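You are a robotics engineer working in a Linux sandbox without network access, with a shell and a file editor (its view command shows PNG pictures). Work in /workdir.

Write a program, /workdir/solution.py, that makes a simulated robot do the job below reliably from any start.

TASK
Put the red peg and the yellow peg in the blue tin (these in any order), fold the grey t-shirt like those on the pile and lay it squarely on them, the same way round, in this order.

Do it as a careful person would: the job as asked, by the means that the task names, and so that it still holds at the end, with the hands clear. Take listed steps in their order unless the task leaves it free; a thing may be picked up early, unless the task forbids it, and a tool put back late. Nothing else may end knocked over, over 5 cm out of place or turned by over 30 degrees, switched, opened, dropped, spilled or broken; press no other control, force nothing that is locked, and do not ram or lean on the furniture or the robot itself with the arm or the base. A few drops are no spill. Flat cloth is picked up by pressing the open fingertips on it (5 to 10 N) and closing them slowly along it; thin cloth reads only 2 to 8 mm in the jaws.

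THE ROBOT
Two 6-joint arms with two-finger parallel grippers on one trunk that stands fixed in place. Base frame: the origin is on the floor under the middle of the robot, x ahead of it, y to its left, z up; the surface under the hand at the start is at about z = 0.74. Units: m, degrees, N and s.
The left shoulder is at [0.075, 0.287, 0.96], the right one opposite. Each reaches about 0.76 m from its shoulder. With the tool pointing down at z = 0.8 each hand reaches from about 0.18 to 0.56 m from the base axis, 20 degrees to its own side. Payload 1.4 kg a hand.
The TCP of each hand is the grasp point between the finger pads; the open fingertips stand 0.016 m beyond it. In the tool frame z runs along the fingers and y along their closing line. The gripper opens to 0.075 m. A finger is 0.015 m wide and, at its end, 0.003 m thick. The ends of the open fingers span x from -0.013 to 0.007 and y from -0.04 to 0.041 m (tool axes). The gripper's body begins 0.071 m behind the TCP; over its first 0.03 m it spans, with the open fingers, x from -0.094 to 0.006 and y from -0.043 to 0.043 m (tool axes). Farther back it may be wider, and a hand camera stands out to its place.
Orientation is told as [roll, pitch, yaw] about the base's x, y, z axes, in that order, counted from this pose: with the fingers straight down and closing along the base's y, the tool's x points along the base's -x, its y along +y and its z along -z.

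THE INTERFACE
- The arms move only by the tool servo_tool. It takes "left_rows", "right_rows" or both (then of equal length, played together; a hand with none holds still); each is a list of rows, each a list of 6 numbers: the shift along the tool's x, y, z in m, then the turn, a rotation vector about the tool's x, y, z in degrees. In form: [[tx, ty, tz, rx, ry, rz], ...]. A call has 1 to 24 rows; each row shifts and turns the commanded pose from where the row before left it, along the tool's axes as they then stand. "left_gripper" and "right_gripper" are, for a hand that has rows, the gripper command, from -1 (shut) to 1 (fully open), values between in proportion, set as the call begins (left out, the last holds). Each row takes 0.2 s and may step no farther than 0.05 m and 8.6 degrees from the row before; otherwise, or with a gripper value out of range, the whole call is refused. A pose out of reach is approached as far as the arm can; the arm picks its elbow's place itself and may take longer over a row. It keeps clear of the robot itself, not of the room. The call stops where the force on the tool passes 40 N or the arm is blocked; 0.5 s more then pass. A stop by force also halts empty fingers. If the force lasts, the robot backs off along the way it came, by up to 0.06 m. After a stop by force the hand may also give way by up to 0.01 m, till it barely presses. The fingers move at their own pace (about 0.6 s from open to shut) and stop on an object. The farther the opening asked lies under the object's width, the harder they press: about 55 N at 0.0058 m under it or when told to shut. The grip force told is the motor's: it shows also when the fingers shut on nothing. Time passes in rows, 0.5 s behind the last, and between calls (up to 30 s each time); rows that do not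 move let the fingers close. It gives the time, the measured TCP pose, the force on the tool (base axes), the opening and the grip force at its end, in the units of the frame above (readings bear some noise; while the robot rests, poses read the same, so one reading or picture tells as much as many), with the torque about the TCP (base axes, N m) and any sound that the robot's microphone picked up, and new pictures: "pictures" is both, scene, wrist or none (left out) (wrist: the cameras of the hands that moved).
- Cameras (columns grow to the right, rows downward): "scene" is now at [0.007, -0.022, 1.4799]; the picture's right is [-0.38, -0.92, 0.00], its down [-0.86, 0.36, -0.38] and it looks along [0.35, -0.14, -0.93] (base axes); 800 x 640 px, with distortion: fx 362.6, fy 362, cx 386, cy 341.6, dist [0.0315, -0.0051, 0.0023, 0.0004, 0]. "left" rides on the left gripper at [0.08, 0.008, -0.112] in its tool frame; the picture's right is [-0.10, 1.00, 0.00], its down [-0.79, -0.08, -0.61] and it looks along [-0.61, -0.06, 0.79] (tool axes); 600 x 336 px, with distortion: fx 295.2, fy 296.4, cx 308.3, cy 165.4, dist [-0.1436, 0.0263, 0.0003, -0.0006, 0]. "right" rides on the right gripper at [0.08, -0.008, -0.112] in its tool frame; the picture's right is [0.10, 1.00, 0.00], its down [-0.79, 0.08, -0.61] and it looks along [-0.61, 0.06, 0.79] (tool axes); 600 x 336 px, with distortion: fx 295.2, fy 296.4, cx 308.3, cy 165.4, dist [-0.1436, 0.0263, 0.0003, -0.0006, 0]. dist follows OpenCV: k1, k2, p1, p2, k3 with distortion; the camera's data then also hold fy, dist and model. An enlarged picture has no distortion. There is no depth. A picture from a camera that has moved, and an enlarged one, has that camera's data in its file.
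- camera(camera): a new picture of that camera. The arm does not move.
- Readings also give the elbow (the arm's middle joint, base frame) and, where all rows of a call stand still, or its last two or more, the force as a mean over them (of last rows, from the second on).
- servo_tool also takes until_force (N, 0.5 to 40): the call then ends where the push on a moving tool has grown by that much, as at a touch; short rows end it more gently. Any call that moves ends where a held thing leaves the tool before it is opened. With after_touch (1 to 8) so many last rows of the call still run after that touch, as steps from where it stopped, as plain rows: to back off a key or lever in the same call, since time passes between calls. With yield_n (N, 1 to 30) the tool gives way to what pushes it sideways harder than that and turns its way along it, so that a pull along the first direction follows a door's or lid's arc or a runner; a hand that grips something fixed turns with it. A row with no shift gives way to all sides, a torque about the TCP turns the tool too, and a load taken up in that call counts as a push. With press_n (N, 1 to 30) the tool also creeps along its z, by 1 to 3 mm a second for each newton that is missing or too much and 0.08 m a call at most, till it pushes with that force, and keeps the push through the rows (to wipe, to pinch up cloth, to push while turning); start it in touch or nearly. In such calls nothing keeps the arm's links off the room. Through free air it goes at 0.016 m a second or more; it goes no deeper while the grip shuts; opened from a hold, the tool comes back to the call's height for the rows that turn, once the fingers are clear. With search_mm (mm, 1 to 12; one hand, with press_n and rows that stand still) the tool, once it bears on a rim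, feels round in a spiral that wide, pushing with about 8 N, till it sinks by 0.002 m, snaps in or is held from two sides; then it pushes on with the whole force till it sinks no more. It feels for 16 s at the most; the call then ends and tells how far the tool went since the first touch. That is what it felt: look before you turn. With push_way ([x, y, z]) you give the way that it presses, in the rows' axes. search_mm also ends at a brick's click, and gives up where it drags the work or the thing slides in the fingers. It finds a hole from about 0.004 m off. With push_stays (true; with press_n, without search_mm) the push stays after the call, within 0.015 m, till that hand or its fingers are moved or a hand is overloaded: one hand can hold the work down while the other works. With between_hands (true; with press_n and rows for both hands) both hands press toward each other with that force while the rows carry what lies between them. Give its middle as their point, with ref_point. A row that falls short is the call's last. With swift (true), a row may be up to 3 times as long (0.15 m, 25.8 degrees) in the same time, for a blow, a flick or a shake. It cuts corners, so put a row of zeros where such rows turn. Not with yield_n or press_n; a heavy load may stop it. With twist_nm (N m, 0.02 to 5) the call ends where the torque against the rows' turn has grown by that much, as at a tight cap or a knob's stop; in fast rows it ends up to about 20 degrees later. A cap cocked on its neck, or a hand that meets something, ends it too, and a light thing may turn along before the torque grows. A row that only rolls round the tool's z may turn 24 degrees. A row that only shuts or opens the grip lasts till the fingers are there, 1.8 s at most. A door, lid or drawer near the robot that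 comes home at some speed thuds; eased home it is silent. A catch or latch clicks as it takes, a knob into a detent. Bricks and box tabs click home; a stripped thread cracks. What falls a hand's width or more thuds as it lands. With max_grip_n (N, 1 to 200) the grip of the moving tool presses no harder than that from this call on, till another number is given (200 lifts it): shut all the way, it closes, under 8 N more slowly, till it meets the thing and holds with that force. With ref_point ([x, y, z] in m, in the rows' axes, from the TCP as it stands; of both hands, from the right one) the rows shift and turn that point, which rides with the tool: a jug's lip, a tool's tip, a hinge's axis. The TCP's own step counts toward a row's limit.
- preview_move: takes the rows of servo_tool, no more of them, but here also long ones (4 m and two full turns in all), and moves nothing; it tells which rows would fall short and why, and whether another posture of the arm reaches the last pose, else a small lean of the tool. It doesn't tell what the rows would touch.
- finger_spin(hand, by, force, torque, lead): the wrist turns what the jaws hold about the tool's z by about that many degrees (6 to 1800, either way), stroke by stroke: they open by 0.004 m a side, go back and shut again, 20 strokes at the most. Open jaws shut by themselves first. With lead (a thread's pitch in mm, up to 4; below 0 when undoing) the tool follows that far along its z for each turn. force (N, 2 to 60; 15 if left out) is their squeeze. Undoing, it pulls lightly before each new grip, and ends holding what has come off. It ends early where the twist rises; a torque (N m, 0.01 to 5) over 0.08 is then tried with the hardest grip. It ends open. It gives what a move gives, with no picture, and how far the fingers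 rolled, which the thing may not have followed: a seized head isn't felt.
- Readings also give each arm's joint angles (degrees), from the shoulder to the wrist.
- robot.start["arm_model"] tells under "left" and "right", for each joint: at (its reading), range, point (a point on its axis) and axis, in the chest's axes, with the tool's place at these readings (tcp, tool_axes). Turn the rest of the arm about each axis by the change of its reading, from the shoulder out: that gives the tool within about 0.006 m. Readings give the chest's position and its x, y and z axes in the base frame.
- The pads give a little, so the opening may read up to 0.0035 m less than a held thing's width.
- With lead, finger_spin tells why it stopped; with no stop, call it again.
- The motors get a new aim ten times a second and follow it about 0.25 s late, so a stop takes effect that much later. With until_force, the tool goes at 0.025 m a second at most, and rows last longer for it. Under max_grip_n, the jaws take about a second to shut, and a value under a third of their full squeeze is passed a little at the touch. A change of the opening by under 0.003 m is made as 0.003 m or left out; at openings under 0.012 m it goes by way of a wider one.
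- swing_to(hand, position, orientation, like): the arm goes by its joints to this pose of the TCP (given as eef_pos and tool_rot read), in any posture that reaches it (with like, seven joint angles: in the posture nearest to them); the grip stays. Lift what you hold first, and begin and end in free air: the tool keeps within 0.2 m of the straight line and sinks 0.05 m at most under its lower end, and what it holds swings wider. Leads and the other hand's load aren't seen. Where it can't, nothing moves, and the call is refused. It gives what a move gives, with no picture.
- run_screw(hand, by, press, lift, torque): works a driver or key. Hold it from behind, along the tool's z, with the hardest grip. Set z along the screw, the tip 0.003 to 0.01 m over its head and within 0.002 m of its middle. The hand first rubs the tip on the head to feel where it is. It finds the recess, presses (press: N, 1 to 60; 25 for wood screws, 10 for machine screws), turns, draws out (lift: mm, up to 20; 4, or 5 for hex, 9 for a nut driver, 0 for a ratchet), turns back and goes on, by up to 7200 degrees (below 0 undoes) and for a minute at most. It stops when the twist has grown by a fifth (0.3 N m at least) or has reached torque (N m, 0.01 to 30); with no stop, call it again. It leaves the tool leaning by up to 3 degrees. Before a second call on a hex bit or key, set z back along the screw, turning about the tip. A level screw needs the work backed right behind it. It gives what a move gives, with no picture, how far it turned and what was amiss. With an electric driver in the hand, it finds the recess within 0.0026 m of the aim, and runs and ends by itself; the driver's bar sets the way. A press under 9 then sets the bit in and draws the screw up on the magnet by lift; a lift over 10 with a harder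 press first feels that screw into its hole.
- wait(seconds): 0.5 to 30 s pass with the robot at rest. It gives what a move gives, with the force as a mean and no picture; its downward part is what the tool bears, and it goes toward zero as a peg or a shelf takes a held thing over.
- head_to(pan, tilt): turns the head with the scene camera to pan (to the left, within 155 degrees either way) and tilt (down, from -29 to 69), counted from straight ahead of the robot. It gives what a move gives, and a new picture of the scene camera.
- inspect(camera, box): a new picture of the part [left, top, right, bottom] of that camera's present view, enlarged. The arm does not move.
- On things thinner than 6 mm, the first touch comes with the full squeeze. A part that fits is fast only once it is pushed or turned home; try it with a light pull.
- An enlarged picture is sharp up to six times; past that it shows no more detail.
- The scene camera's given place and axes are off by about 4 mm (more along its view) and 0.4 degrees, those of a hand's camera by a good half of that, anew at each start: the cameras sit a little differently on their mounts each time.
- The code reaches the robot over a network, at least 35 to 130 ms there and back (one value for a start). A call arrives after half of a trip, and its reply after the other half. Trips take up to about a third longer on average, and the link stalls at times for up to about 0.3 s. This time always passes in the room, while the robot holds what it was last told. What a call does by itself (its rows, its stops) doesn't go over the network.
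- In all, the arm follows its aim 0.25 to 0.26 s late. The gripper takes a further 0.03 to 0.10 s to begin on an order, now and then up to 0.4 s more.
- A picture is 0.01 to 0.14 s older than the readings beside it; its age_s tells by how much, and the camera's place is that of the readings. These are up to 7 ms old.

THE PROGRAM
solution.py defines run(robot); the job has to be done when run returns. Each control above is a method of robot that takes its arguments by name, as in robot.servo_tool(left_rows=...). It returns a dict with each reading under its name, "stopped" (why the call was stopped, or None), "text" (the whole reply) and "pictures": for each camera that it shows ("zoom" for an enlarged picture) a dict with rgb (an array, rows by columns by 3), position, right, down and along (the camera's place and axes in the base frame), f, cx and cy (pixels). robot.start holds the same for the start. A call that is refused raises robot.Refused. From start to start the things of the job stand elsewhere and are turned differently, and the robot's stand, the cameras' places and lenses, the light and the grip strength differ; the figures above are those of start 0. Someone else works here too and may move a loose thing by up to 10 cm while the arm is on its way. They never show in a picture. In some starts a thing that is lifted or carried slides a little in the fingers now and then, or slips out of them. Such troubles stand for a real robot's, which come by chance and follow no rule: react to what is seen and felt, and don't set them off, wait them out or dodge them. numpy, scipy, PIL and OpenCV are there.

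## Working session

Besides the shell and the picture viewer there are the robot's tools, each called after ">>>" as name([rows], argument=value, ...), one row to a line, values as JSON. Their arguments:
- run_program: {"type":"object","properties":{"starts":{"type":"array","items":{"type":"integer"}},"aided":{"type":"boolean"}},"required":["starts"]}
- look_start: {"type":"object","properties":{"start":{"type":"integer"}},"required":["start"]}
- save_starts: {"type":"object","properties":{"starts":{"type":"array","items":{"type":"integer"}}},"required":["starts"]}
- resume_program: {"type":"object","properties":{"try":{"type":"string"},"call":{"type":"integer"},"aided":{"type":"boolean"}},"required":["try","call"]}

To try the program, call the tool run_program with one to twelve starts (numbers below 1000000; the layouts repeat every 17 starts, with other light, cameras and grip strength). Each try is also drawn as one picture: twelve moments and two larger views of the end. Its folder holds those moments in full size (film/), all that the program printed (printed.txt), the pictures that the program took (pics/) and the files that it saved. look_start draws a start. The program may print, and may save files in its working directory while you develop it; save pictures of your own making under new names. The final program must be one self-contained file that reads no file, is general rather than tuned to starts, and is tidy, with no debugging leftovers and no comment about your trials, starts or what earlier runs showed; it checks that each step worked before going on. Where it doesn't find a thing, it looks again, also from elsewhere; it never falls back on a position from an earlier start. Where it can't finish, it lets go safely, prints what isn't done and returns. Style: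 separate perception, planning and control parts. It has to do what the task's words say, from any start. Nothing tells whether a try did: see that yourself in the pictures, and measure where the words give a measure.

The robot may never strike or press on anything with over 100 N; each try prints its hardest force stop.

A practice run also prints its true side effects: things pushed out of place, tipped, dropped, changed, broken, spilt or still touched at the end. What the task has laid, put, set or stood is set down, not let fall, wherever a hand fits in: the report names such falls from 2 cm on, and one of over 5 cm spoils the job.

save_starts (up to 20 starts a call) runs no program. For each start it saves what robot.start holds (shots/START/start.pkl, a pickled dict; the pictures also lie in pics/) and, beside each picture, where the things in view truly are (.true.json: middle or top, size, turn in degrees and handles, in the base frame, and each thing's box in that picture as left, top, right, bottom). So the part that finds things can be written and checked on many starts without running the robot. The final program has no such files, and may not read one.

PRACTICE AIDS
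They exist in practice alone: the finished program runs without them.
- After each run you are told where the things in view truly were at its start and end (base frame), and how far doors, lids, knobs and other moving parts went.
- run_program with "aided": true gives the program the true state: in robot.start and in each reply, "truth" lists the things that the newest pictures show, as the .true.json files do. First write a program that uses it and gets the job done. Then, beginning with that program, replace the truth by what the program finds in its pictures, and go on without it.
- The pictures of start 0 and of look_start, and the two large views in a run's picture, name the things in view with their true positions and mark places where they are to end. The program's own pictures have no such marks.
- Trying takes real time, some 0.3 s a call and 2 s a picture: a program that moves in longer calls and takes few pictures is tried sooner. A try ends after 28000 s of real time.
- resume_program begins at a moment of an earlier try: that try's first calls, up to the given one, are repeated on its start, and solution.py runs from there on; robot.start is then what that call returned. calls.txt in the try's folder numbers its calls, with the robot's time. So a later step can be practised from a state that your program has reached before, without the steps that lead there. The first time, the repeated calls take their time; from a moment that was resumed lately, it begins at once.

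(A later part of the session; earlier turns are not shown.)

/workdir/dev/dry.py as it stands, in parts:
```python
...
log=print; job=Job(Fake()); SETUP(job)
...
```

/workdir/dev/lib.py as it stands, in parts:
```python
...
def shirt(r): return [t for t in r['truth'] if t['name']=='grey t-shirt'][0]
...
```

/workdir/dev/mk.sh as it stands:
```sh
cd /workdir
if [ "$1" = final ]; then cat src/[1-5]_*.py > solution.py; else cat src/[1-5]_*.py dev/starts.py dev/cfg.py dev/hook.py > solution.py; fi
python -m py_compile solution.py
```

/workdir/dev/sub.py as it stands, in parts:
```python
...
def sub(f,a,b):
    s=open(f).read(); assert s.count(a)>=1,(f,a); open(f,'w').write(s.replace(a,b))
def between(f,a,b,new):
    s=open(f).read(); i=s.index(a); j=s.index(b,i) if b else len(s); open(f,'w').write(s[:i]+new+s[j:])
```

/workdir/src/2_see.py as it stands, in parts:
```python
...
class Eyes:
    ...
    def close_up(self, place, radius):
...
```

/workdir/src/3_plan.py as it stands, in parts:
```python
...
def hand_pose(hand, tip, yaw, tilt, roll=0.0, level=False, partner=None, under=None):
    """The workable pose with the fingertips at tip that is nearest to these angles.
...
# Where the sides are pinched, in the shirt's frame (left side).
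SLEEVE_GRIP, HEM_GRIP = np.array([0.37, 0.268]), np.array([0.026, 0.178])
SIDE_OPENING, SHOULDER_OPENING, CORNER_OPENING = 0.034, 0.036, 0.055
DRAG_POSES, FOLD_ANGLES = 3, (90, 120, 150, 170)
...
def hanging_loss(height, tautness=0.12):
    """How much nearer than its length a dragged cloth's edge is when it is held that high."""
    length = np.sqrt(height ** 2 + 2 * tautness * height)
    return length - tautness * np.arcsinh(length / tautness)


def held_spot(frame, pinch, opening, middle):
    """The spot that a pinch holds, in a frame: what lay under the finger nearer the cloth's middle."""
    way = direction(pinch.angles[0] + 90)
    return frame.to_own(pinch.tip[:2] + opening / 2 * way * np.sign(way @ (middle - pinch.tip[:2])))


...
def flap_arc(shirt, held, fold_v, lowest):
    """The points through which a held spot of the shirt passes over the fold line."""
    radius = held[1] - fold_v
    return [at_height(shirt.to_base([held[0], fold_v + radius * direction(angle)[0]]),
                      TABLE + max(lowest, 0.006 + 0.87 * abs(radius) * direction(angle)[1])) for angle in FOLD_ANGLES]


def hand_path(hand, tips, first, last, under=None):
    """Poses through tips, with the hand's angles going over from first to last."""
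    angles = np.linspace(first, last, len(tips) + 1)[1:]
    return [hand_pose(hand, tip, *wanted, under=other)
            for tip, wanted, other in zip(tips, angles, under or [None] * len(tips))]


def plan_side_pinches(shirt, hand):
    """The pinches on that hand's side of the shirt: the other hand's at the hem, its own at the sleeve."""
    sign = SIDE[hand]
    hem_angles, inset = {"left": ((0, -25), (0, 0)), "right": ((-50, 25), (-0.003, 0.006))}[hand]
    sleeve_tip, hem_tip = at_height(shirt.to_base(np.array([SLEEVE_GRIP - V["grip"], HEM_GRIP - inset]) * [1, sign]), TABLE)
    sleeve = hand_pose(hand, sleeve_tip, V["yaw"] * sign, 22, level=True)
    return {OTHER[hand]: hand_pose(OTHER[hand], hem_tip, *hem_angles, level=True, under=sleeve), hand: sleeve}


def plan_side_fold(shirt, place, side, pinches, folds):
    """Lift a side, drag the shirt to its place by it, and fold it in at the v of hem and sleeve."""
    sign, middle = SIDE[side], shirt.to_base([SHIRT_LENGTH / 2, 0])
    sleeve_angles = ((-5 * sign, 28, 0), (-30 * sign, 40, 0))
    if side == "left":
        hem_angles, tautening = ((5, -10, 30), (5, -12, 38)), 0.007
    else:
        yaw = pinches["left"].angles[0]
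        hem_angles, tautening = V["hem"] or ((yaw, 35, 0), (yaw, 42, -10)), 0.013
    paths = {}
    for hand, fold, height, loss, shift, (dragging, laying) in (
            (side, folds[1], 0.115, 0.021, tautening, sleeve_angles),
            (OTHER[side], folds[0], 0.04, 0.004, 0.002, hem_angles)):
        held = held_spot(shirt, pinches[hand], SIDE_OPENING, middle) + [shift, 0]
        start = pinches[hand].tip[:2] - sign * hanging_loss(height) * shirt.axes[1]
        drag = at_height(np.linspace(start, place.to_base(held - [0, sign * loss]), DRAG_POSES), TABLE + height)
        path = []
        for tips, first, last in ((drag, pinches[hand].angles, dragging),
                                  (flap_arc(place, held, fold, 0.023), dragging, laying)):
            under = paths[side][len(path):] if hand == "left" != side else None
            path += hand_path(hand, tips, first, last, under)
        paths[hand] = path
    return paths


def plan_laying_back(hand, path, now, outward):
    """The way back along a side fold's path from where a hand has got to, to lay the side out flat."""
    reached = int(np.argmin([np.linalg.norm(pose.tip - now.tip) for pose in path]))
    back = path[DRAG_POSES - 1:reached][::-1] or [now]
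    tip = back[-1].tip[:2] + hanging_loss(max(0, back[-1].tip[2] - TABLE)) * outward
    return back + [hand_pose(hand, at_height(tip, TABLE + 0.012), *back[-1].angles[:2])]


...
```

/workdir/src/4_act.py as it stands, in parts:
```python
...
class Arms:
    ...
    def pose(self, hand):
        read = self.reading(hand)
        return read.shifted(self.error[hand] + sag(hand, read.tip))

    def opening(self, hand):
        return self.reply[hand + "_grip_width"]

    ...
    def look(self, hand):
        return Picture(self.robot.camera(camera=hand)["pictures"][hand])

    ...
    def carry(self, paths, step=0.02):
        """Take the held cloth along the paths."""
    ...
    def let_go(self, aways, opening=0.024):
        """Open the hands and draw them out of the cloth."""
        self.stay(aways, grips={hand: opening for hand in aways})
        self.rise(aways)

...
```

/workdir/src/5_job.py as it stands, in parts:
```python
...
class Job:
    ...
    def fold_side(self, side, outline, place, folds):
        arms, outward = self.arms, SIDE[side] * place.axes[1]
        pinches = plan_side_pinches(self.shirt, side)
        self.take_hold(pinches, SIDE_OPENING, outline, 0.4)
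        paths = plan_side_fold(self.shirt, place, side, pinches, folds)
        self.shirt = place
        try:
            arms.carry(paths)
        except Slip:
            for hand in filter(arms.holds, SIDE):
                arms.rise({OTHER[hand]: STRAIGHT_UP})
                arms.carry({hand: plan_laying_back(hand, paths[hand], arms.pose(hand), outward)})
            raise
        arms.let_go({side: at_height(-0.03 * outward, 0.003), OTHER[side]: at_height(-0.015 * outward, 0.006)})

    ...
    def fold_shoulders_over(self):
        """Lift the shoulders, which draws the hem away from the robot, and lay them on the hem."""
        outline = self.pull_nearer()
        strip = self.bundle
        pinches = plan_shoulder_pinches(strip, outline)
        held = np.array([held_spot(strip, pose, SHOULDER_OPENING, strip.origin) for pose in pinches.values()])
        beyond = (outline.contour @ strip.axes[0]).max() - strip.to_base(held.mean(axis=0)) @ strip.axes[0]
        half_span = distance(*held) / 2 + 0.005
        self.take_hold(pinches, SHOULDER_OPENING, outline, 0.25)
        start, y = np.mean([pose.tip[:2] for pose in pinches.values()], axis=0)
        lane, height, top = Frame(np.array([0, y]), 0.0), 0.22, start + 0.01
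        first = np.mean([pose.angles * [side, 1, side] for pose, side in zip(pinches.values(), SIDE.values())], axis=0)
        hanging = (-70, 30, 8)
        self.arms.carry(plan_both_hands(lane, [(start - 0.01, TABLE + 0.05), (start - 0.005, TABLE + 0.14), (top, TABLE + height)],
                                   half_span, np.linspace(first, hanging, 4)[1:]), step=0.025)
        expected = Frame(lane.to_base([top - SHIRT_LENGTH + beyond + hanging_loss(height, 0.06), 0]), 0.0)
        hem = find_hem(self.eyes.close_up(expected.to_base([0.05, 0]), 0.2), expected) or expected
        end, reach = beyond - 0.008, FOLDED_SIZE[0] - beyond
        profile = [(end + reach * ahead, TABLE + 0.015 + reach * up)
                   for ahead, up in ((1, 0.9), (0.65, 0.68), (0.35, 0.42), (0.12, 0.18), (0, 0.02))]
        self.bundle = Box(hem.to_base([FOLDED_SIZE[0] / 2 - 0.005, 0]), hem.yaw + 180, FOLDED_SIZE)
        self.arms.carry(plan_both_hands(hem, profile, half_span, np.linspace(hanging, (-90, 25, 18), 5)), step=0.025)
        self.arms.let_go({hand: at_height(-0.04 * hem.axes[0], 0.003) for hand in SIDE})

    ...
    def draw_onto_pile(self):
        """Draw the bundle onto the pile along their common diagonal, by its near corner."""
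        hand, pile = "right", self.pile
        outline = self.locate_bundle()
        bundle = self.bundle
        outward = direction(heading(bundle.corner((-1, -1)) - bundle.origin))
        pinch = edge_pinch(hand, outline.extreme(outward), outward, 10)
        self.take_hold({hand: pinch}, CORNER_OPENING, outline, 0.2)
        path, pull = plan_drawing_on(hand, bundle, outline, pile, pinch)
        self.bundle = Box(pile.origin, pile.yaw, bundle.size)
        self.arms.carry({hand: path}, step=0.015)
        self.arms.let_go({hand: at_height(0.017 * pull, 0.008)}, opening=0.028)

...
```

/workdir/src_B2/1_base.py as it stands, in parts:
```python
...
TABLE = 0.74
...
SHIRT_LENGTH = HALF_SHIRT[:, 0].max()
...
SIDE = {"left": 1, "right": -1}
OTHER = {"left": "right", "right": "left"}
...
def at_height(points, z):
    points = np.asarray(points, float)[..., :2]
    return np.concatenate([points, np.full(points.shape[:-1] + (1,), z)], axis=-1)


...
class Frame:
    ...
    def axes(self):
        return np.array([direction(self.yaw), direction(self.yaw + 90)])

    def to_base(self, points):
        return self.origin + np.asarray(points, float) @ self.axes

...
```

View /workdir/tmp/b.png

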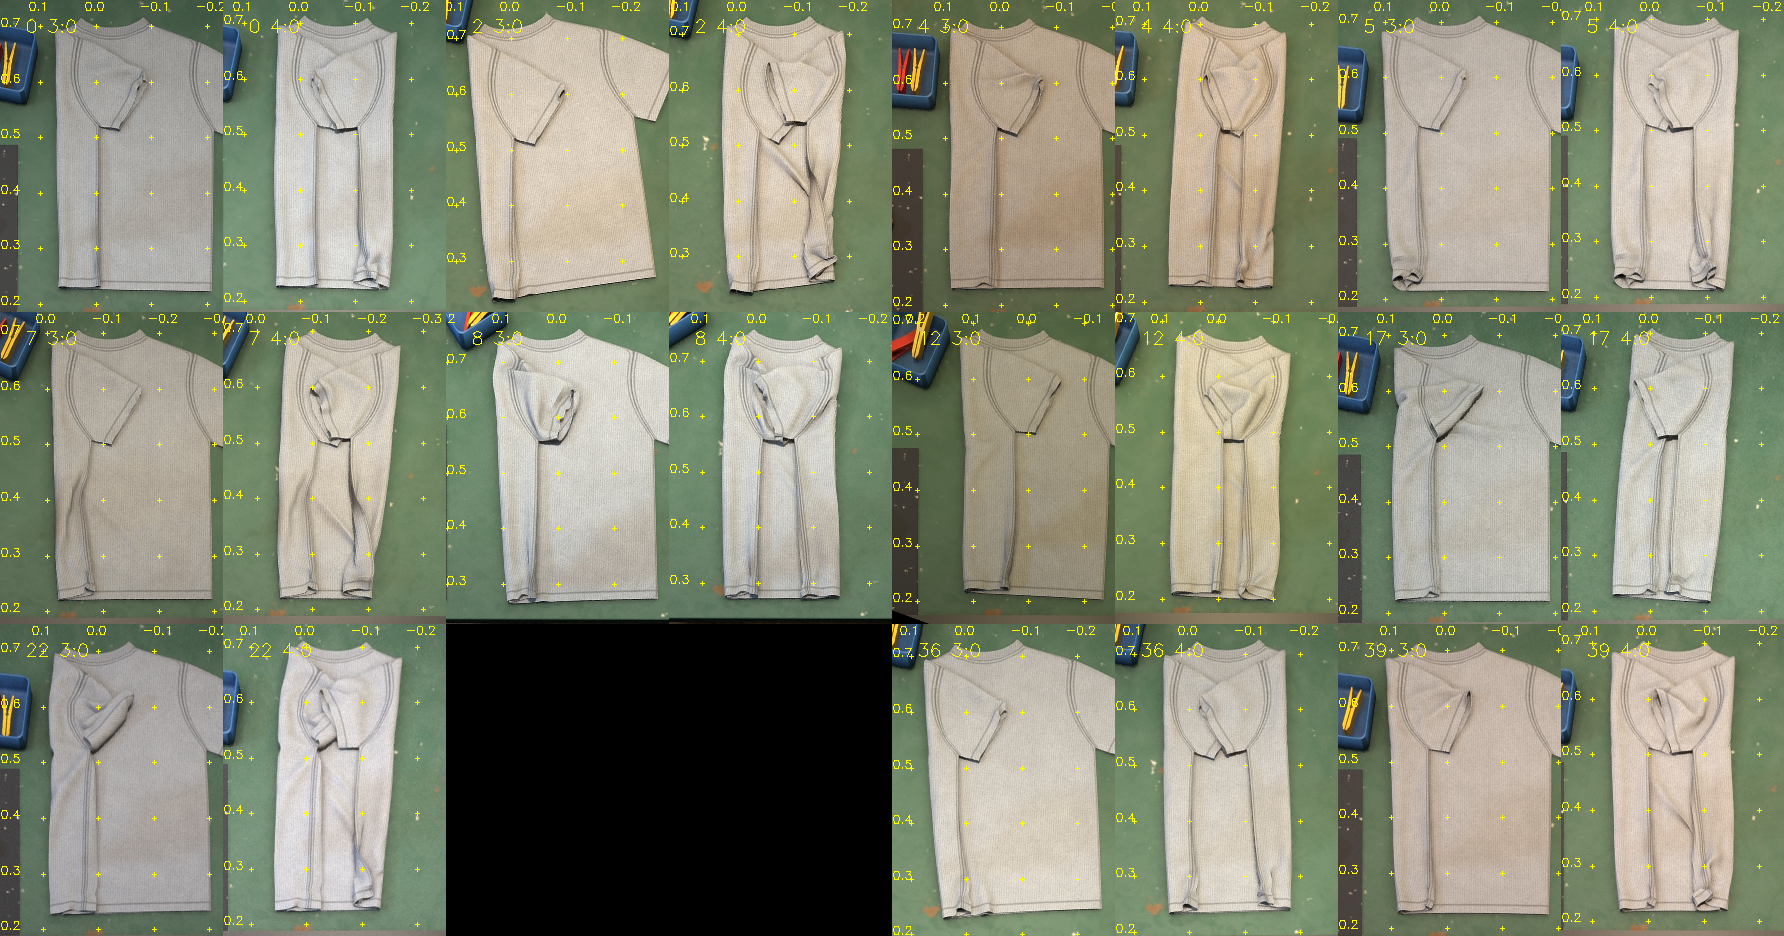

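View /workdir/tmp/a.png

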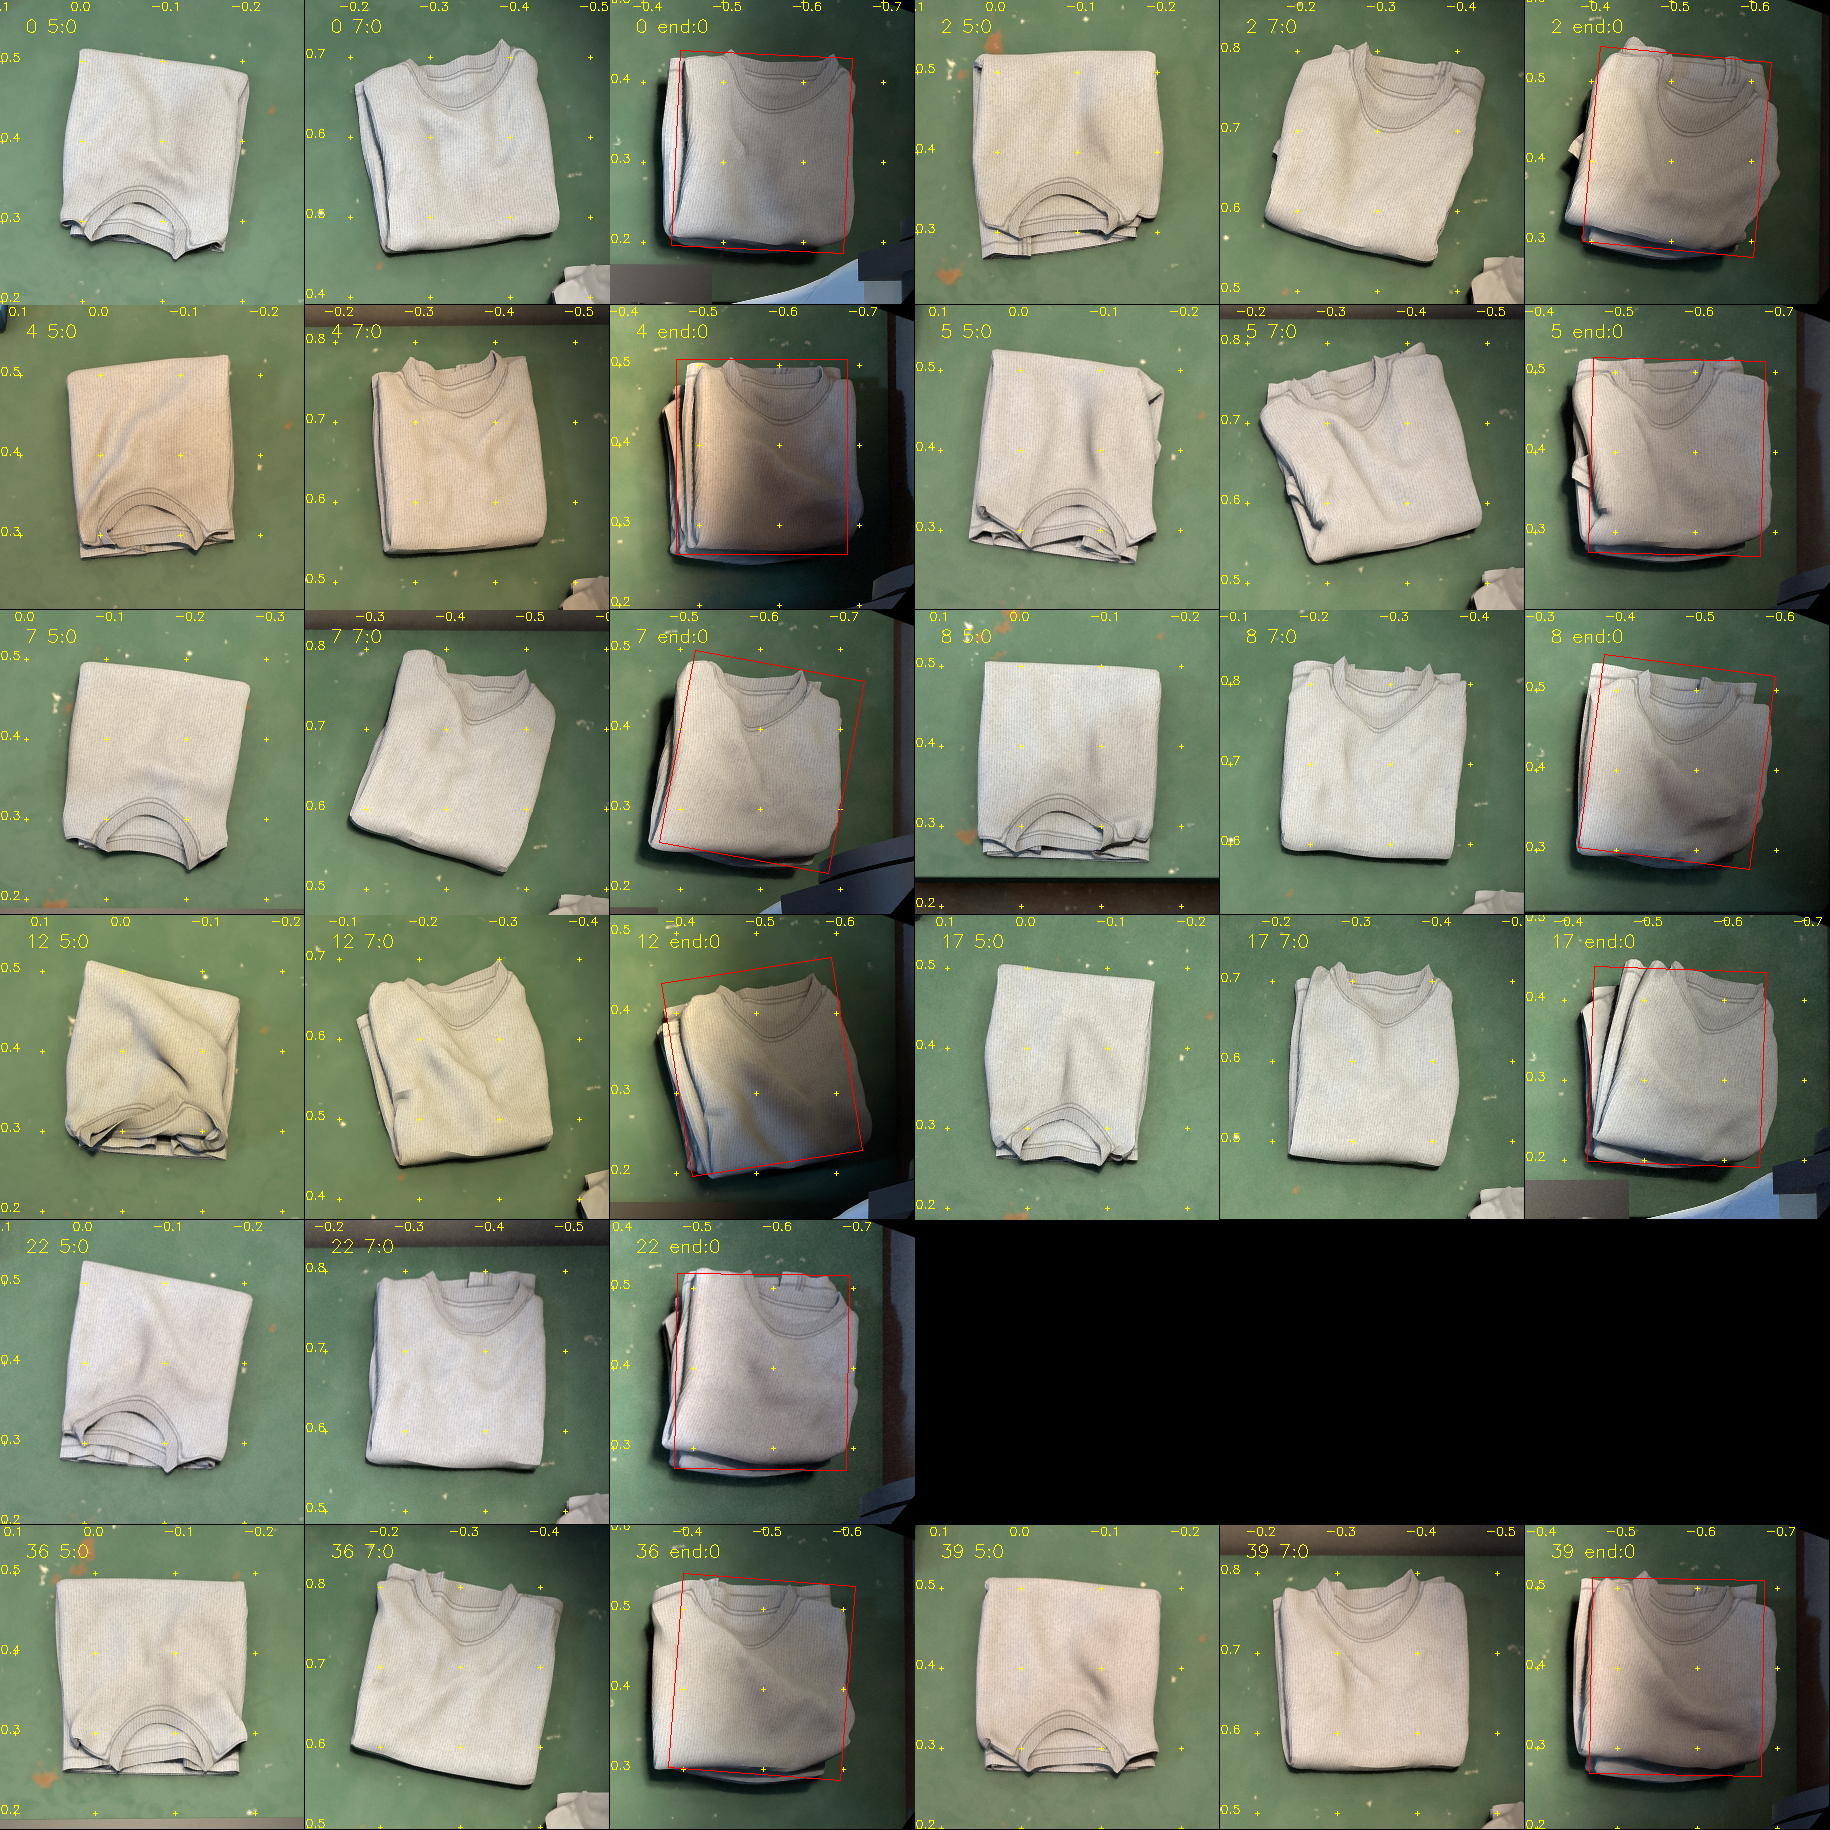

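```bash
cd /workdir && cat dev/score.py; ls runs/040_start2; for s in 2 12 36; do echo "--- $s"; awk '/== 2/,/== 3/' runs/040_start$s/log.txt | cut -c1-250 | grep -v "^      d"; awk '/== 3/,/== 4/' runs/040_start$s/log.txt | grep "find_half" ; done
```

```text
import sys,re,glob,numpy as np
np.set_printoptions(precision=0,suppress=True,linewidth=220)
for run in sorted(glob.glob(f'/workdir/runs/{sys.argv[1]}'),key=lambda r:int(r.split('start')[-1])):
    T=[l for l in open(run+'/log.txt') if l.startswith('      T')]
    def parse(l): return eval('['+l[8:].replace(') (','),(')+']')
    if not T: continue
    last=parse(T[-1]); sh=[t for t in last if t[0]=='grey t-shirt']; top=[t for t in last if t[0]!='grey t-shirt' and t[1][2]>0.76]
    firsts=[t for l in T for t in parse(l) if t[0]!='grey t-shirt' and t[1][2]>0.76]
    if not sh or not top: print(run.split('start')[-1],'-'); continue
    sh,top=sh[0],top[0]; a=np.radians(top[2]+90); R=np.array([[np.cos(a),np.sin(a)],[-np.sin(a),np.cos(a)]])
    f=lambda p:(np.array(p)[...,:2]-top[1][:2])@R.T*1000
    C=f(sh[4]); O=f(sh[1])
    C=np.array([C[np.argmax(C@s)] for s in ((1,1),(1,-1),(-1,-1),(-1,1))])
    print(run.split('start')[-1].rjust(4),'moved',(np.array(top[1])-firsts[0][1])[:2]*1000,'c',f(sh[5]),'neck',f(sh[2]),round(sh[2][2]*1000),'top',round(sh[3]*1000),'FL FR NR NL',*C,'own',*O)
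calls.txt
film
film.png
log.txt
pics
printed.txt
solution.py
--- 2
== 2 fold the shirt's left side in; after call 46; tin=Box([0.7606 0.1244],-12.7,[0.104 0.094]) shirt=None bundle=None pile=None
 47    0.0 camer pic:scene 
   > find_flat_shirt: (Frame([ 0.2464 -0.1314],-0.4), Outline(area 0.1959))
 48    0.0 inspe pic:zoom 
   > find_flat_shirt: (Frame([ 0.2438 -0.1318],-0.4), Outline(area 0.1961))
   > plan_work_place: Frame([ 0.23  -0.045],0.0)
 49   68.3 servo r24 [ 0.337 -0.025  0.863] [-16. -15.   0.] F[-0. -0.  1.] w34.3 g0 
 50   69.8 servo r5 [0.265 0.039 0.786] [ -9. -19.  -1.] F[-1. -1.  1.] w34.3 g0 
 51    0.0 camer pic:right 
   > fit [ 9. -2. -0.] [-1.1 -0.8  1.1] 150 0.88
 52   71.1 servo r3 [0.266 0.051 0.755] [-10. -18.   1.] F[-1. -1.  1.] w34.3 g0 
 53   72.0 servo r2 [0.263 0.049 0.753] [-10. -19.   0.] F[0. 0. 0.] w34.3 g0 
 54   73.4 servo r4 [0.259 0.047 0.738] [-10. -20.  -0.] F[ 2. -1.  9.] w34.3 g0 P 
 55   74.3 servo r2 [0.258 0.047 0.738] [-10. -20.   0.] F[ 2. -2.  8.] w34.3 g0 P 
 56   75.7 servo r1 [0.257 0.05  0.738] [-10. -21.   0.] F[3. 0. 7.] w11.5 g1 P 
 57   81.2 servo r1 [0.256 0.049 0.738] [-10. -21.   0.] F[-1. -2.  8.] w2.4 g6 
 58   85.8 servo l19 [0.601 0.133 0.785] [29. 26.  1.] F[1. 1. 0.] w33.6 g0 
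 59    0.0 camer pic:left 
   > fit [ 3. -4.  1.] [ 2.1  0.6 -2.4] 102 1.0
 60   87.0 servo l3 [0.61  0.137 0.754] [30. 28. -0.] F[ 2. -1. -1.] w33.6 g0 
 61   88.4 servo l4 [0.61  0.137 0.746] [31. 29. -1.] F[ 0. -2. 11.] w33.6 g0 P 
 62   89.3 servo l2 [0.612 0.136 0.747] [31. 29. -1.] F[-5.  2.  4.] w33.6 g0 P 
 63   90.3 servo l1 [0.615 0.134 0.747] [32. 30. -3.] F[ 2. -2.  7.] w11.5 g0 P 
 64   95.8 servo l1 [0.616 0.134 0.747] [31. 30. -2.] F[-4.  1.  6.] w3.8 g13 
 65  101.6 servo l24 [ 0.601 -0.007  0.857] [-17.  38.   0.] F[-4.  2.  0.] w3.8 g13 r24 [0.249 0.032 0.771] [  4. -10.  32.] F[ 2.  2. -1.] w1.0 g52 
 66  103.6 servo l7 [ 0.601 -0.072  0.766] [-28.  44.  -0.] F[ 1. -0.  1.] w3.8 g13 r7 [0.251 0.007 0.75 ] [  4. -11.  36.] F[-1.  0.  2.] w1.0 g52 
 67  104.3 servo l1 [ 0.605 -0.079  0.772] [-30.  46.   0.] F[-1.  1. -0.] w3.8 g13 r1 [0.249 0.009 0.754] [  5. -11.  38.] F[-1. -1.  0.] w1.0 g52 
 68  105.3 servo l1 [ 0.606 -0.081  0.773] [-30.  46.  -0.] F[ 2. -2. -0.] w23.8 g0 r1 [0.248 0.009 0.755] [  5. -11.  39.] F[-1.  1.  1.] w24.1 g0 
 69  107.0 servo l5 [ 0.604 -0.112  0.834] [-32.  52.   0.] F[ 5. -4. -1.] w23.8 g0 r5 [ 0.249 -0.006  0.818] [  6. -11.  38.] F[ 0.  0. -1.] w24.1 g0 
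== 3 fold its right side in; after call 69; tin=Box([0.7606 0.1244],-12.7,[0.104 0.094]) shirt=Frame([ 0.23  -0.045],0.0) bundle=None pile=None
   > find_half_folded_shirt: (Frame([ 0.2493 -0.0828],8.2), Outline(area 0.1502), [0.1251 0.0985])
--- 12
== 2 fold the shirt's left side in; after call 44; tin=Box([0.6545 0.2052],-21.3,[0.104 0.094]) shirt=None bundle=None pile=None
 45    0.0 camer pic:scene 
   > find_flat_shirt: (Frame([ 0.1701 -0.126 ],-0.2), Outline(area 0.2042))
 46    0.0 inspe pic:zoom 
   > find_flat_shirt: (Frame([ 0.1699 -0.1266],-0.2), Outline(area 0.1882))
   > plan_work_place: Frame([0.23  0.005],0.0)
 47   67.1 servo r24 [ 0.27  -0.01   0.862] [-12. -21.  -1.] F[0. 0. 1.] w34.2 g0 
 48   68.7 servo r5 [0.191 0.046 0.783] [ -4. -25.  -1.] F[-0. -0.  1.] w34.2 g0 
 49    0.0 camer pic:right 
 50   70.0 servo r3 [0.199 0.054 0.757] [ -5. -25.   1.] F[-1. -0.  2.] w34.2 g0 
 51   71.0 servo r2 [0.197 0.053 0.756] [ -5. -25.   0.] F[-0. -1.  1.] w34.2 g0 
 52   72.4 servo r4 [0.191 0.051 0.743] [ -6. -27.   0.] F[ 2. -2.  9.] w34.2 g0 P 
 53   73.4 servo r2 [0.191 0.051 0.743] [ -6. -27.   0.] F[ 1. -2.  9.] w34.2 g0 P 
 54   78.9 servo r1 [0.19  0.05  0.742] [ -6. -27.  -0.] F[ 0. -2.  9.] w12.3 g0 P 
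 55   80.1 servo r1 [0.189 0.049 0.742] [ -6. -28.  -1.] F[2. 1. 6.] w0.0 g42 
 56   81.1 servo r2 [0.202 0.052 0.749] [ -5. -24.   3.] F[ 2.  3. -2.] w34.0 g0 
 57   82.5 servo r4 [0.198 0.051 0.743] [ -5. -26.   4.] F[ 1. -2.  9.] w33.9 g0 P 
 58   83.5 servo r2 [0.198 0.051 0.743] [ -5. -26.   4.] F[3. 0. 8.] w33.9 g0 P 
 59   84.5 servo r1 [0.197 0.049 0.742] [ -6. -26.   3.] F[-1. -3.  7.] w11.9 g0 P 
 60   85.5 servo r1 [0.197 0.048 0.742] [ -5. -26.   3.] F[-1. -3.  6.] w0.0 g42 
 61   86.4 servo r2 [0.21  0.05  0.751] [ -5. -23.  -1.] F[-1. -1.  1.] w34.0 g0 
 62   87.4 servo r2 [0.206 0.043 0.754] [ -5. -24.  -3.] F[-1.  0.  1.] w34.0 g0 
 63   88.8 servo r4 [0.198 0.042 0.743] [ -6. -27.  -3.] F[ 1. -2.  8.] w34.0 g0 P 
 64   89.8 servo r2 [0.198 0.042 0.743] [ -6. -27.  -3.] F[ 0. -2.  9.] w34.0 g0 P 
 65   91.1 servo r1 [0.196 0.041 0.743] [ -6. -28.  -4.] F[-1. -1.  5.] w13.0 g1 P 
 66   96.7 servo r1 [0.195 0.041 0.742] [ -6. -28.  -4.] F[ 2. -1.  8.] w3.9 g18 
 67  101.3 servo l19 [0.528 0.143 0.789] [29. 20.  1.] F[-0. -1.  1.] w34.3 g0 
 68    0.0 camer pic:left 
   > fit [-0. -7. -3.] [-0.6  0.8 -1.2] 98 1.0
 69  102.6 servo l3 [0.54  0.145 0.759] [31. 23. -1.] F[-0.  0.  2.] w34.3 g0 
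 70  103.5 servo l2 [0.539 0.146 0.757] [31. 23. -1.] F[-2.  2.  0.] w34.3 g0 
 71  104.5 servo l2 [0.536 0.15  0.755] [30. 22.  0.] F[ 2. -1. -0.] w34.3 g0 
 72  105.9 servo l4 [0.532 0.15  0.738] [29. 22.  1.] F[-1. -1.  7.] w34.2 g0 P 
 73  106.9 servo l2 [0.532 0.15  0.738] [29. 22.  1.] F[-4.  1.  7.] w34.2 g0 P 
 74  112.5 servo l1 [0.535 0.149 0.737] [30. 22.  0.] F[ 0. -0.  8.] w12.2 g0 P 
 75  118.1 servo l1 [0.537 0.147 0.737] [30. 22. -0.] F[ 0. -0.  7.] w2.7 g8 
 76  123.9 servo l24 [0.609 0.117 0.868] [-12.  31.  -0.] F[-5.  1. -1.] w2.5 g7 r24 [0.26  0.112 0.786] [ 5. -8. 31.] F[ 1.  2. -1.] w3.9 g17 
 77  126.7 servo l11 [ 0.604 -0.021  0.761] [-29.  38.  -0.] F[-2.  1. -0.] w2.5 g8 r11 [0.263 0.059 0.758] [  5. -10.  37.] F[-1.  0.  2.] w3.9 g17 
 78  127.4 servo l1 [ 0.609 -0.026  0.765] [-30.  40.  -0.] F[-3.  3.  1.] w2.5 g7 r1 [0.259 0.058 0.761] [  5. -11.  38.] F[ 1.  1. -1.] w3.9 g17 
 79  128.4 servo l1 [ 0.61  -0.028  0.767] [-30.  40.   0.] F[-5.  2.  0.] w23.5 g0 r1 [0.258 0.058 0.762] [  6. -12.  39.] F[-0.  0. -1.] w23.8 g0 
 80  130.2 servo l5 [ 0.61  -0.063  0.827] [-31.  45.  -1.] F[ 6. -3.  0.] w23.5 g0 r5 [0.258 0.045 0.827] [  6. -11.  39.] F[-0.  0. -2.] w23.8 g0 
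== 3 fold its right side in; after call 80; tin=Box([0.6545 0.2052],-21.3,[0.104 0.094]) shirt=Frame([0.23  0.005],0.0) bundle=None pile=None
   > find_half_folded_shirt: (Frame([0.2003 0.045 ],-2.0), Outline(area 0.1313), [0.0726 0.0925])
--- 36
== 2 fold the shirt's left side in; after call 47; tin=Box([0.7453 0.1336],-10.2,[0.104 0.094]) shirt=None bundle=None pile=None
 48    0.0 camer pic:scene 
   > find_flat_shirt: (Frame([ 0.2401 -0.1277],0.5), Outline(area 0.1914))
 49    0.0 inspe pic:zoom 
   > find_flat_shirt: (Frame([ 0.2397 -0.1283],0.5), Outline(area 0.1921))
   > plan_work_place: Frame([ 0.23 -0.04],0.0)
 50   71.6 servo r24 [ 0.326 -0.025  0.861] [ -7. -21.  -0.] F[-3. -2. -0.] w33.6 g0 
 51   73.2 servo r5 [0.26  0.045 0.78 ] [  1. -25.  -1.] F[-3. -3.  2.] w33.6 g0 
 52    0.0 camer pic:right 
   > fit [ 8.  4. -1.] [-0.1 -0.7  1.8] 128 0.97
 53   74.3 servo r2 [0.258 0.047 0.757] [  0. -25.   0.] F[ 0. -1.  1.] w33.6 g0 
 54   75.6 servo r4 [0.253 0.047 0.737] [ -0. -26.   0.] F[-2. -2.  6.] w33.6 g0 P 
 55   76.6 servo r2 [0.252 0.047 0.736] [ -0. -27.   0.] F[ 1. -4.  7.] w33.6 g0 P 
 56   77.7 servo r1 [0.25  0.047 0.735] [ -0. -27.   1.] F[1. 0. 8.] w12.0 g1 P 
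 57   83.3 servo r1 [0.25  0.047 0.735] [ -1. -27.   0.] F[3. 1. 8.] w2.2 g8 
 58   87.8 servo l19 [0.599 0.143 0.793] [-19.  21.  -1.] F[-1.  0.  0.] w33.6 g0 
 59    0.0 camer pic:left 
   > fit [ 1.  2. -1.] [ 0.8  1.2 -0.6] 98 0.95
 60   89.1 servo l3 [0.613 0.143 0.754] [-18.  22.   0.] F[ 3. -1. -1.] w33.6 g0 
 61   90.0 servo l2 [0.609 0.143 0.752] [-18.  22.   0.] F[ 2. -2. -1.] w33.6 g0 
 62   91.4 servo l4 [0.608 0.143 0.745] [-18.  22.   0.] F[-5.  2.  7.] w33.9 g0 P 
 63   92.3 servo l2 [0.609 0.143 0.744] [-18.  22.   0.] F[ 1.  0. 11.] w33.6 g0 P 
 64   93.3 servo l1 [0.61  0.14  0.745] [-18.  23.  -1.] F[-3.  0.  9.] w11.8 g0 P 
 65   94.2 servo l1 [0.612 0.138 0.745] [-18.  23.  -1.] F[-6.  1.  6.] w1.7 g52 
 66   99.9 servo l24 [ 0.599 -0.019  0.839] [-19.  39.   1.] F[-3.  2.  0.] w1.7 g52 r24 [0.255 0.029 0.765] [ 4. -9. 33.] F[-0.  0.  2.] w2.2 g8 
 67  101.7 servo l6 [ 0.603 -0.074  0.765] [-29.  43.   1.] F[0. 0. 2.] w1.7 g52 r6 [0.256 0.012 0.749] [  4. -10.  38.] F[-0. -0.  3.] w2.2 g8 
 68  102.5 servo l1 [ 0.602 -0.08   0.765] [-30.  44.   1.] F[ 4. -3. -0.] w1.7 g52 r1 [0.254 0.008 0.751] [  5. -11.  38.] F[ 0.  1. -3.] w2.2 g7 
 69  103.4 servo l1 [ 0.601 -0.082  0.764] [-31.  44.   0.] F[ 4. -4. -1.] w23.8 g0 r1 [0.252 0.01  0.755] [  6. -12.  39.] F[1. 1. 1.] w24.1 g0 
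 70  105.0 servo l5 [ 0.6   -0.111  0.828] [-32.  49.   0.] F[ 4. -3. -0.] w23.8 g0 r5 [ 0.253 -0.005  0.818] [  5. -11.  39.] F[-0.  1. -2.] w24.1 g0 
== 3 fold its right side in; after call 70; tin=Box([0.7453 0.1336],-10.2,[0.104 0.094]) shirt=Frame([ 0.23 -0.04],0.0) bundle=None pile=None
   > find_half_folded_shirt: (Frame([ 0.2384 -0.0662],3.2), Outline(area 0.1515), [0.115 0.122])
```

```bash
cd /workdir && rm -rf src_B3 && cp -r src src_B3 && cat > /tmp/e.py <<'EOF'
exec(open('dev/sub.py').read())
between(P,'def plan_side_pinches(','def plan_laying_back(','''def plan_side_pinches(shirt, hand):
    """The pinches on that hand's side of the shirt: the other hand's at the hem, its own at the sleeve."""
    sign = SIDE[hand]
    hem_angles, inset = {"left": ((0, -25), (0, 0)), "right": ((-50, 25), (-0.003, 0.006))}[hand]
    sleeve_tip, hem_tip = at_height(shirt.to_base(np.array([SLEEVE_GRIP, HEM_GRIP - inset]) * [1, sign]), TABLE)
    sleeve = hand_pose(hand, sleeve_tip, -18 * sign, 22, level=True)
    return {OTHER[hand]: hand_pose(OTHER[hand], hem_tip, *hem_angles, level=True, under=sleeve), hand: sleeve}


@dataclass(frozen=True)
class SideHold:
    """How a hand carries its part of a side."""
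    height: float       # while it drags the shirt
    loss: float         # how much nearer than its length the cloth then is
    tautening: float    # how far it is shifted towards the collar
    dragging: tuple     # its angles while it drags
    laying: tuple       # and as it lays the side down


SIDE_HOLDS = {"left": {"left": SideHold(0.115, 0.021, 0.007, (-5, 28, 0), (-30, 40, 0)),
                       "right": SideHold(0.04, 0.004, 0.002, (5, -10, 30), (5, -12, 38))},
              "right": {"right": SideHold(0.115, 0.021, 0.013, (5, 28, 0), (30, 40, 0)),
                        "left": SideHold(0.04, 0.004, 0.002, (-40, 15, -15), (-5, -8, -35))}}


def side_paths(side, tips, first, last):
    """Both hands' paths along a side; on the right, the left hand reaches past under the right arm."""
    paths = {side: hand_path(side, tips[side], first[side], last[side])}
    hand = OTHER[side]
    paths[hand] = hand_path(hand, tips[hand], first[hand], last[hand], paths[side] if side == "right" else None)
    return paths


def side_spots(shirt, side, pinches):
    """The spots of a side, in the shirt's frame, by which the hands carry it."""
    middle = shirt.to_base([SHIRT_LENGTH / 2, 0])
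    return {hand: held_spot(shirt, pinches[hand], SIDE_OPENING, middle) + [hold.tautening, 0]
            for hand, hold in SIDE_HOLDS[side].items()}


def plan_side_drag(shirt, place, side, pinches):
    """Lift a side and drag the shirt to its place by it."""
    sign, holds, tips = SIDE[side], SIDE_HOLDS[side], {}
    for hand, spot in side_spots(shirt, side, pinches).items():
        hold = holds[hand]
        start = pinches[hand].tip[:2] - sign * hanging_loss(hold.height) * shirt.axes[1]
        tips[hand] = at_height(np.linspace(start, place.to_base(spot - [0, sign * hold.loss]), DRAG_POSES),
                               TABLE + hold.height)
    return side_paths(side, tips, {hand: pose.angles for hand, pose in pinches.items()},
                      {hand: hold.dragging for hand, hold in holds.items()})


def plan_side_fold(shirt, side, spots, folds):
    """Take the held spots over, so that the side is folded in at these v of the hem and the sleeve."""
    holds = SIDE_HOLDS[side]
    tips = {hand: flap_arc(shirt, spots[hand], fold, 0.023) for hand, fold in zip((OTHER[side], side), folds)}
    return side_paths(side, tips, {hand: hold.dragging for hand, hold in holds.items()},
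                      {hand: hold.laying for hand, hold in holds.items()})


''')
sub(P,'np.array([0.37, 0.268]), np.array([0.026, 0.178])','np.array([0.372, 0.27]), np.array([0.026, 0.178])')
between(J,'        paths = plan_side_fold(self.shirt, place, side, pinches, folds)','            for hand in filter(arms.holds, SIDE):','''        spots = side_spots(self.shirt, side, pinches)
        drag = plan_side_drag(self.shirt, place, side, pinches)
        self.shirt = place
        arc = plan_side_fold(self.shirt, side, spots, folds)
        paths = {hand: drag[hand] + arc[hand] for hand in drag}
        try:
            arms.carry(drag)
            PEEK(self, "drag", place.to_base([SHIRT_LENGTH / 2, 0]), 0.38, dict(side=side, place=place, spots=spots, folds=folds))
            arms.carry(arc)
            PEEK(self, "arc", place.to_base([SHIRT_LENGTH / 2, 0]), 0.38, dict(side=side, place=place, spots=spots, folds=folds))
        except Slip:
''')
sub(J,'''        self.arms.let_go({hand: at_height(-0.04 * hem.axes[0]''','''        PEEK(self, "laid", self.bundle.origin, 0.28, dict(hem=hem, strip=strip, held=held))
        self.arms.let_go({hand: at_height(-0.04 * hem.axes[0]''')
sub(J,'''        self.arms.let_go({hand: at_height(0.017 * pull''','''        PEEK(self, "onpile", pile.origin, 0.28, dict(pile=pile, bundle=bundle))
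        self.arms.let_go({hand: at_height(0.017 * pull''')
EOF
python /tmp/e.py; cat dev/sub.py; cat > dev/cfg.py <<'EOF'
TRACE="find_flat_shirt find_half_folded_shirt find_bundle find_pile find_hem plan_work_place tin_from_hand peg_in_hand"
WATCH=("grey t-shirt","folded grey t-shirt")
STEPS=range(8)
V={}
def SETUP(job): pass
def FINISH(job): job.eyes.close_up(job.bundle.origin,0.28)
def plain(v):
    if isinstance(v,dict): return {k:plain(x) for k,x in v.items()}
    if isinstance(v,Frame): return (*np.round(v.origin,4).tolist(),round(float(v.yaw),2))
    if isinstance(v,Pose): return (*np.round(v.tip,4).tolist(),*np.round(v.angles,1).tolist())
    if isinstance(v,np.ndarray): return np.round(v,4).tolist()
    if isinstance(v,(tuple,list)): return [plain(x) for x in v]
    if isinstance(v,np.floating): return float(v)
    return v
def PEEK(job,name,place,radius,info):
    job.eyes.close_up(place,radius); n=job.arms.robot.n
    log("PEEK",repr(dict(name=name,call=n,**plain(info),pose={h:plain(job.arms.pose(h)) for h in SIDE},w={h:job.arms.opening(h) for h in SIDE})))
    if name in("arc","onpile"):
        for h in SIDE:
            if job.arms.holds(h): job.arms.look(h)
EOF
sh dev/mk.sh; cat dev/dry.py | head -40; python dev/dry.py 0 -0.13 0.184 2>&1 | tail -5; ls runs/040_start2/pics | head -20
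```

```text
P='src/3_plan.py'; J='src/5_job.py'; S='src/2_see.py'; A='src/4_act.py'; B='src/1_base.py'
def sub(f,a,b):
    s=open(f).read(); assert s.count(a)>=1,(f,a); open(f,'w').write(s.replace(a,b))
def between(f,a,b,new):
    s=open(f).read(); i=s.index(a); j=s.index(b,i) if b else len(s); open(f,'w').write(s[:i]+new+s[j:])
# dry run of the cloth steps with a perfect fake robot and made-up outlines
import sys,pickle,glob; sys.path.insert(0,'/workdir/dev')
for f in sorted(glob.glob('/workdir/src/[1-5]_*.py')): exec(open(f).read())
exec(open('/workdir/dev/cfg.py').read())
np.set_printoptions(precision=3,suppress=True,linewidth=200)
S=int(sys.argv[1]); which=lambda job:S
class Fake:
    class Refused(Exception): pass
    def __init__(s):
        s.p={h:[PARKED[h].tcp,PARKED[h].axes] for h in SIDE}; s.w={h:0.075 for h in SIDE}; s.start=s.rep()
    def rep(s):
        r=dict(stopped=None,text='',pictures={})
        for h,(t,a) in s.p.items():
            r[h+'_eef_pos']=t; r[h+'_tool_rot']=Rotation.from_matrix(a@TOOL_DOWN).as_euler('xyz',degrees=True); r[h+'_grip_width']=s.w[h]; r[h+'_ft_force']=[0,0,0]; r[h+'_grasp_force']=10
        return r
    def servo_tool(s,**k):
        for h in SIDE:
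            if h+'_gripper' in k: s.w[h]=max(0.0035,(k[h+'_gripper']+1)/2*0.075)
            for row in k.get(h+'_rows',[]):
                t,a=s.p[h]; s.p[h]=[t+a@row[:3],a@Rotation.from_rotvec(row[3:],degrees=True).as_matrix()]
        return s.rep()
def dense(poly,z=0.745):
    c=np.linspace(poly,np.roll(poly,-1,axis=0),60,endpoint=False).transpose(1,0,2).reshape(-1,2); return Outline(c,c,z)
log=print; job=Job(Fake()); SETUP(job)
hand_error=lambda *a:None; find_hem=lambda *a:None
job.arms.look=lambda h:None; job.eyes.close_up=lambda *a:None
_f=Arms.follow
def follow(self,paths,**k):
    if len(next(iter(paths.values())))in range(2,9) and 'turn' not in k or 'press_n' in k:
        for h,p in paths.items(): print('  ',h[0],*[f"{np.round(q.tip,2)}{tuple(q.angles.round().astype(int).tolist())}{'!%d'%shortfall(h,q.tcp,q.axes) if shortfall(h,q.tcp,q.axes)>1 else ''}" for q in p])
    _f(self,paths,**k)
Arms.follow=follow
yc=float(sys.argv[2]); x0=float(sys.argv[3])
job.tin=Box(np.array([0.688,yc+0.31]),0,TIN_INSIDE)
_pi=Arms.pinch
def pi(self,h,p,*a,**k):
    print('   PINCH',h[0],p.tip,p.angles.round(),shortfall(h,p.tcp,p.axes).round(1)); return _pi(self,h,p,*a,**k)
Arms.pinch=pi
_pa=Arms.push_along
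def pa(self,paths,*a,**k):
                                                                                           ~~^^
  File "<string>", line 145, in fold_left_side
  File "<string>", line 131, in fold_side
  File "<string>", line 16, in PEEK
AttributeError: 'Fake' object has no attribute 'n'
000_left.json
000_left.png
000_right.json
000_right.png
000_scene.json
000_scene.png
002_scene.json
002_scene.png
003_zoom.json
003_zoom.png
004_zoom.json
004_zoom.png
005_zoom.json
005_zoom.png
009_left.json
009_left.png
018_left.json
018_left.png
028_zoom.json
028_zoom.png
```

```bash
cd /workdir && sed -i 's/^log=print; job=Job/log=print; PEEK=lambda *a:None; job=Job/' dev/dry.py && python dev/dry.py 0 -0.13 0.184 2>&1 | cut -c1-330 | head -24; python - <<'EOF'
import cv2,numpy as np
a=cv2.imread('/workdir/runs/040_start12/pics/046_zoom.png'); b=cv2.imread('/workdir/runs/040_start12/pics/049_right.png')
print(a.shape,b.shape)
a=cv2.resize(a,None,fx=0.7,fy=0.7)
H=max(a.shape[0],b.shape[0]); o=np.zeros((H,a.shape[1]+b.shape[1],3),np.uint8); o[:a.shape[0],:a.shape[1]]=a; o[:b.shape[0],a.shape[1]:]=b; cv2.imwrite('/workdir/tmp/a.png',o)
EOF
```

```text
== fold the shirt's left side in
   PINCH r [0.21  0.048 0.74 ] [  0. -25.   0.] 0.0
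   r [0.21 0.05 0.74](0, -25, 0)
   PINCH l [0.556 0.14  0.74 ] [-18.  22.   0.] 0.0
   l [0.56 0.14 0.74](-18, 22, 0)
   l [0.56 0.09 0.86](-14, 24, 0) [0.58 0.16 0.86](-9, 26, 0) [0.6  0.23 0.86](-5, 28, 0)
   r [0.21 0.04 0.78](2, -20, 10) [0.23 0.09 0.78](3, -15, 20) [0.26 0.15 0.78](5, -10, 30)
   l [0.6  0.1  0.87](-11, 31, 0) [0.6  0.03 0.86](-18, 36, 0) [ 0.6  -0.03  0.81](-24, 39, 0) [ 0.6  -0.04  0.77](-30, 40, 0)
   r [0.26 0.1  0.79](5, -10, 32) [0.26 0.07 0.79](5, -11, 34) [0.26 0.05 0.77](5, -11, 36) [0.26 0.05 0.76](5, -12, 38)
   l [ 0.6  -0.07  0.77](-30, 40, 0)!8 [ 0.6  -0.07  0.83](-30, 46, 0)
   r [0.26 0.03 0.77](5, -12, 38) [0.26 0.03 0.83](5, -12, 38)
== fold its right side in
   PINCH l [ 0.259 -0.177  0.74 ] [-65.  25.  -0.] 0.0
   l [ 0.26 -0.18  0.74](-65, 25, 0)
   PINCH r [ 0.602 -0.275  0.74 ] [18. 22. -0.] 0.0
   r [ 0.6  -0.27  0.74](18, 22, 0)
   r [ 0.6  -0.23  0.86](14, 24, 0) [ 0.6  -0.25  0.86](9, 26, 0) [ 0.6  -0.27  0.86](5, 28, 0)
   l [ 0.26 -0.17  0.78](-57, 24, -5) [ 0.26 -0.18  0.78](-48, 22, -14) [ 0.27 -0.2   0.78](-40, 19, -19)
   r [ 0.6  -0.15  0.88](11, 31, 0) [ 0.6  -0.07  0.86](18, 34, 0) [ 0.6  -0.02  0.81](24, 37, 0) [0.6  0.   0.77](30, 40, 0)
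   l [ 0.27 -0.15  0.8 ](-26, 15, -24) [ 0.27 -0.12  0.79](-18, 9, -33) [ 0.27 -0.1   0.77](-9, 0, -38) [ 0.27 -0.09  0.76](-5, -8, -39)
   r [0.6  0.03 0.77](30, 40, 0) [0.6  0.03 0.83](30, 40, 0)
   l [ 0.27 -0.08  0.77](-5, -8, -39) [ 0.27 -0.08  0.83](-5, -8, -39)
== fold its shoulders over
   r [ 0.34 -0.04  0.75](0, -10, 0)[ WARN:0@0.005] global loadsave.cpp:275 findDecoder imread_('/workdir/runs/040_start12/pics/046_zoom.png'): can't open/read file: check file path/integrity
[ WARN:0@0.005] global loadsave.cpp:275 findDecoder imread_('/workdir/runs/040_start12/pics/049_right.png'): can't open/read file: check file path/integrity
Traceback (most recent call last):
  File "<stdin>", line 3, in <module>
AttributeError: 'NoneType' object has no attribute 'shape'
```

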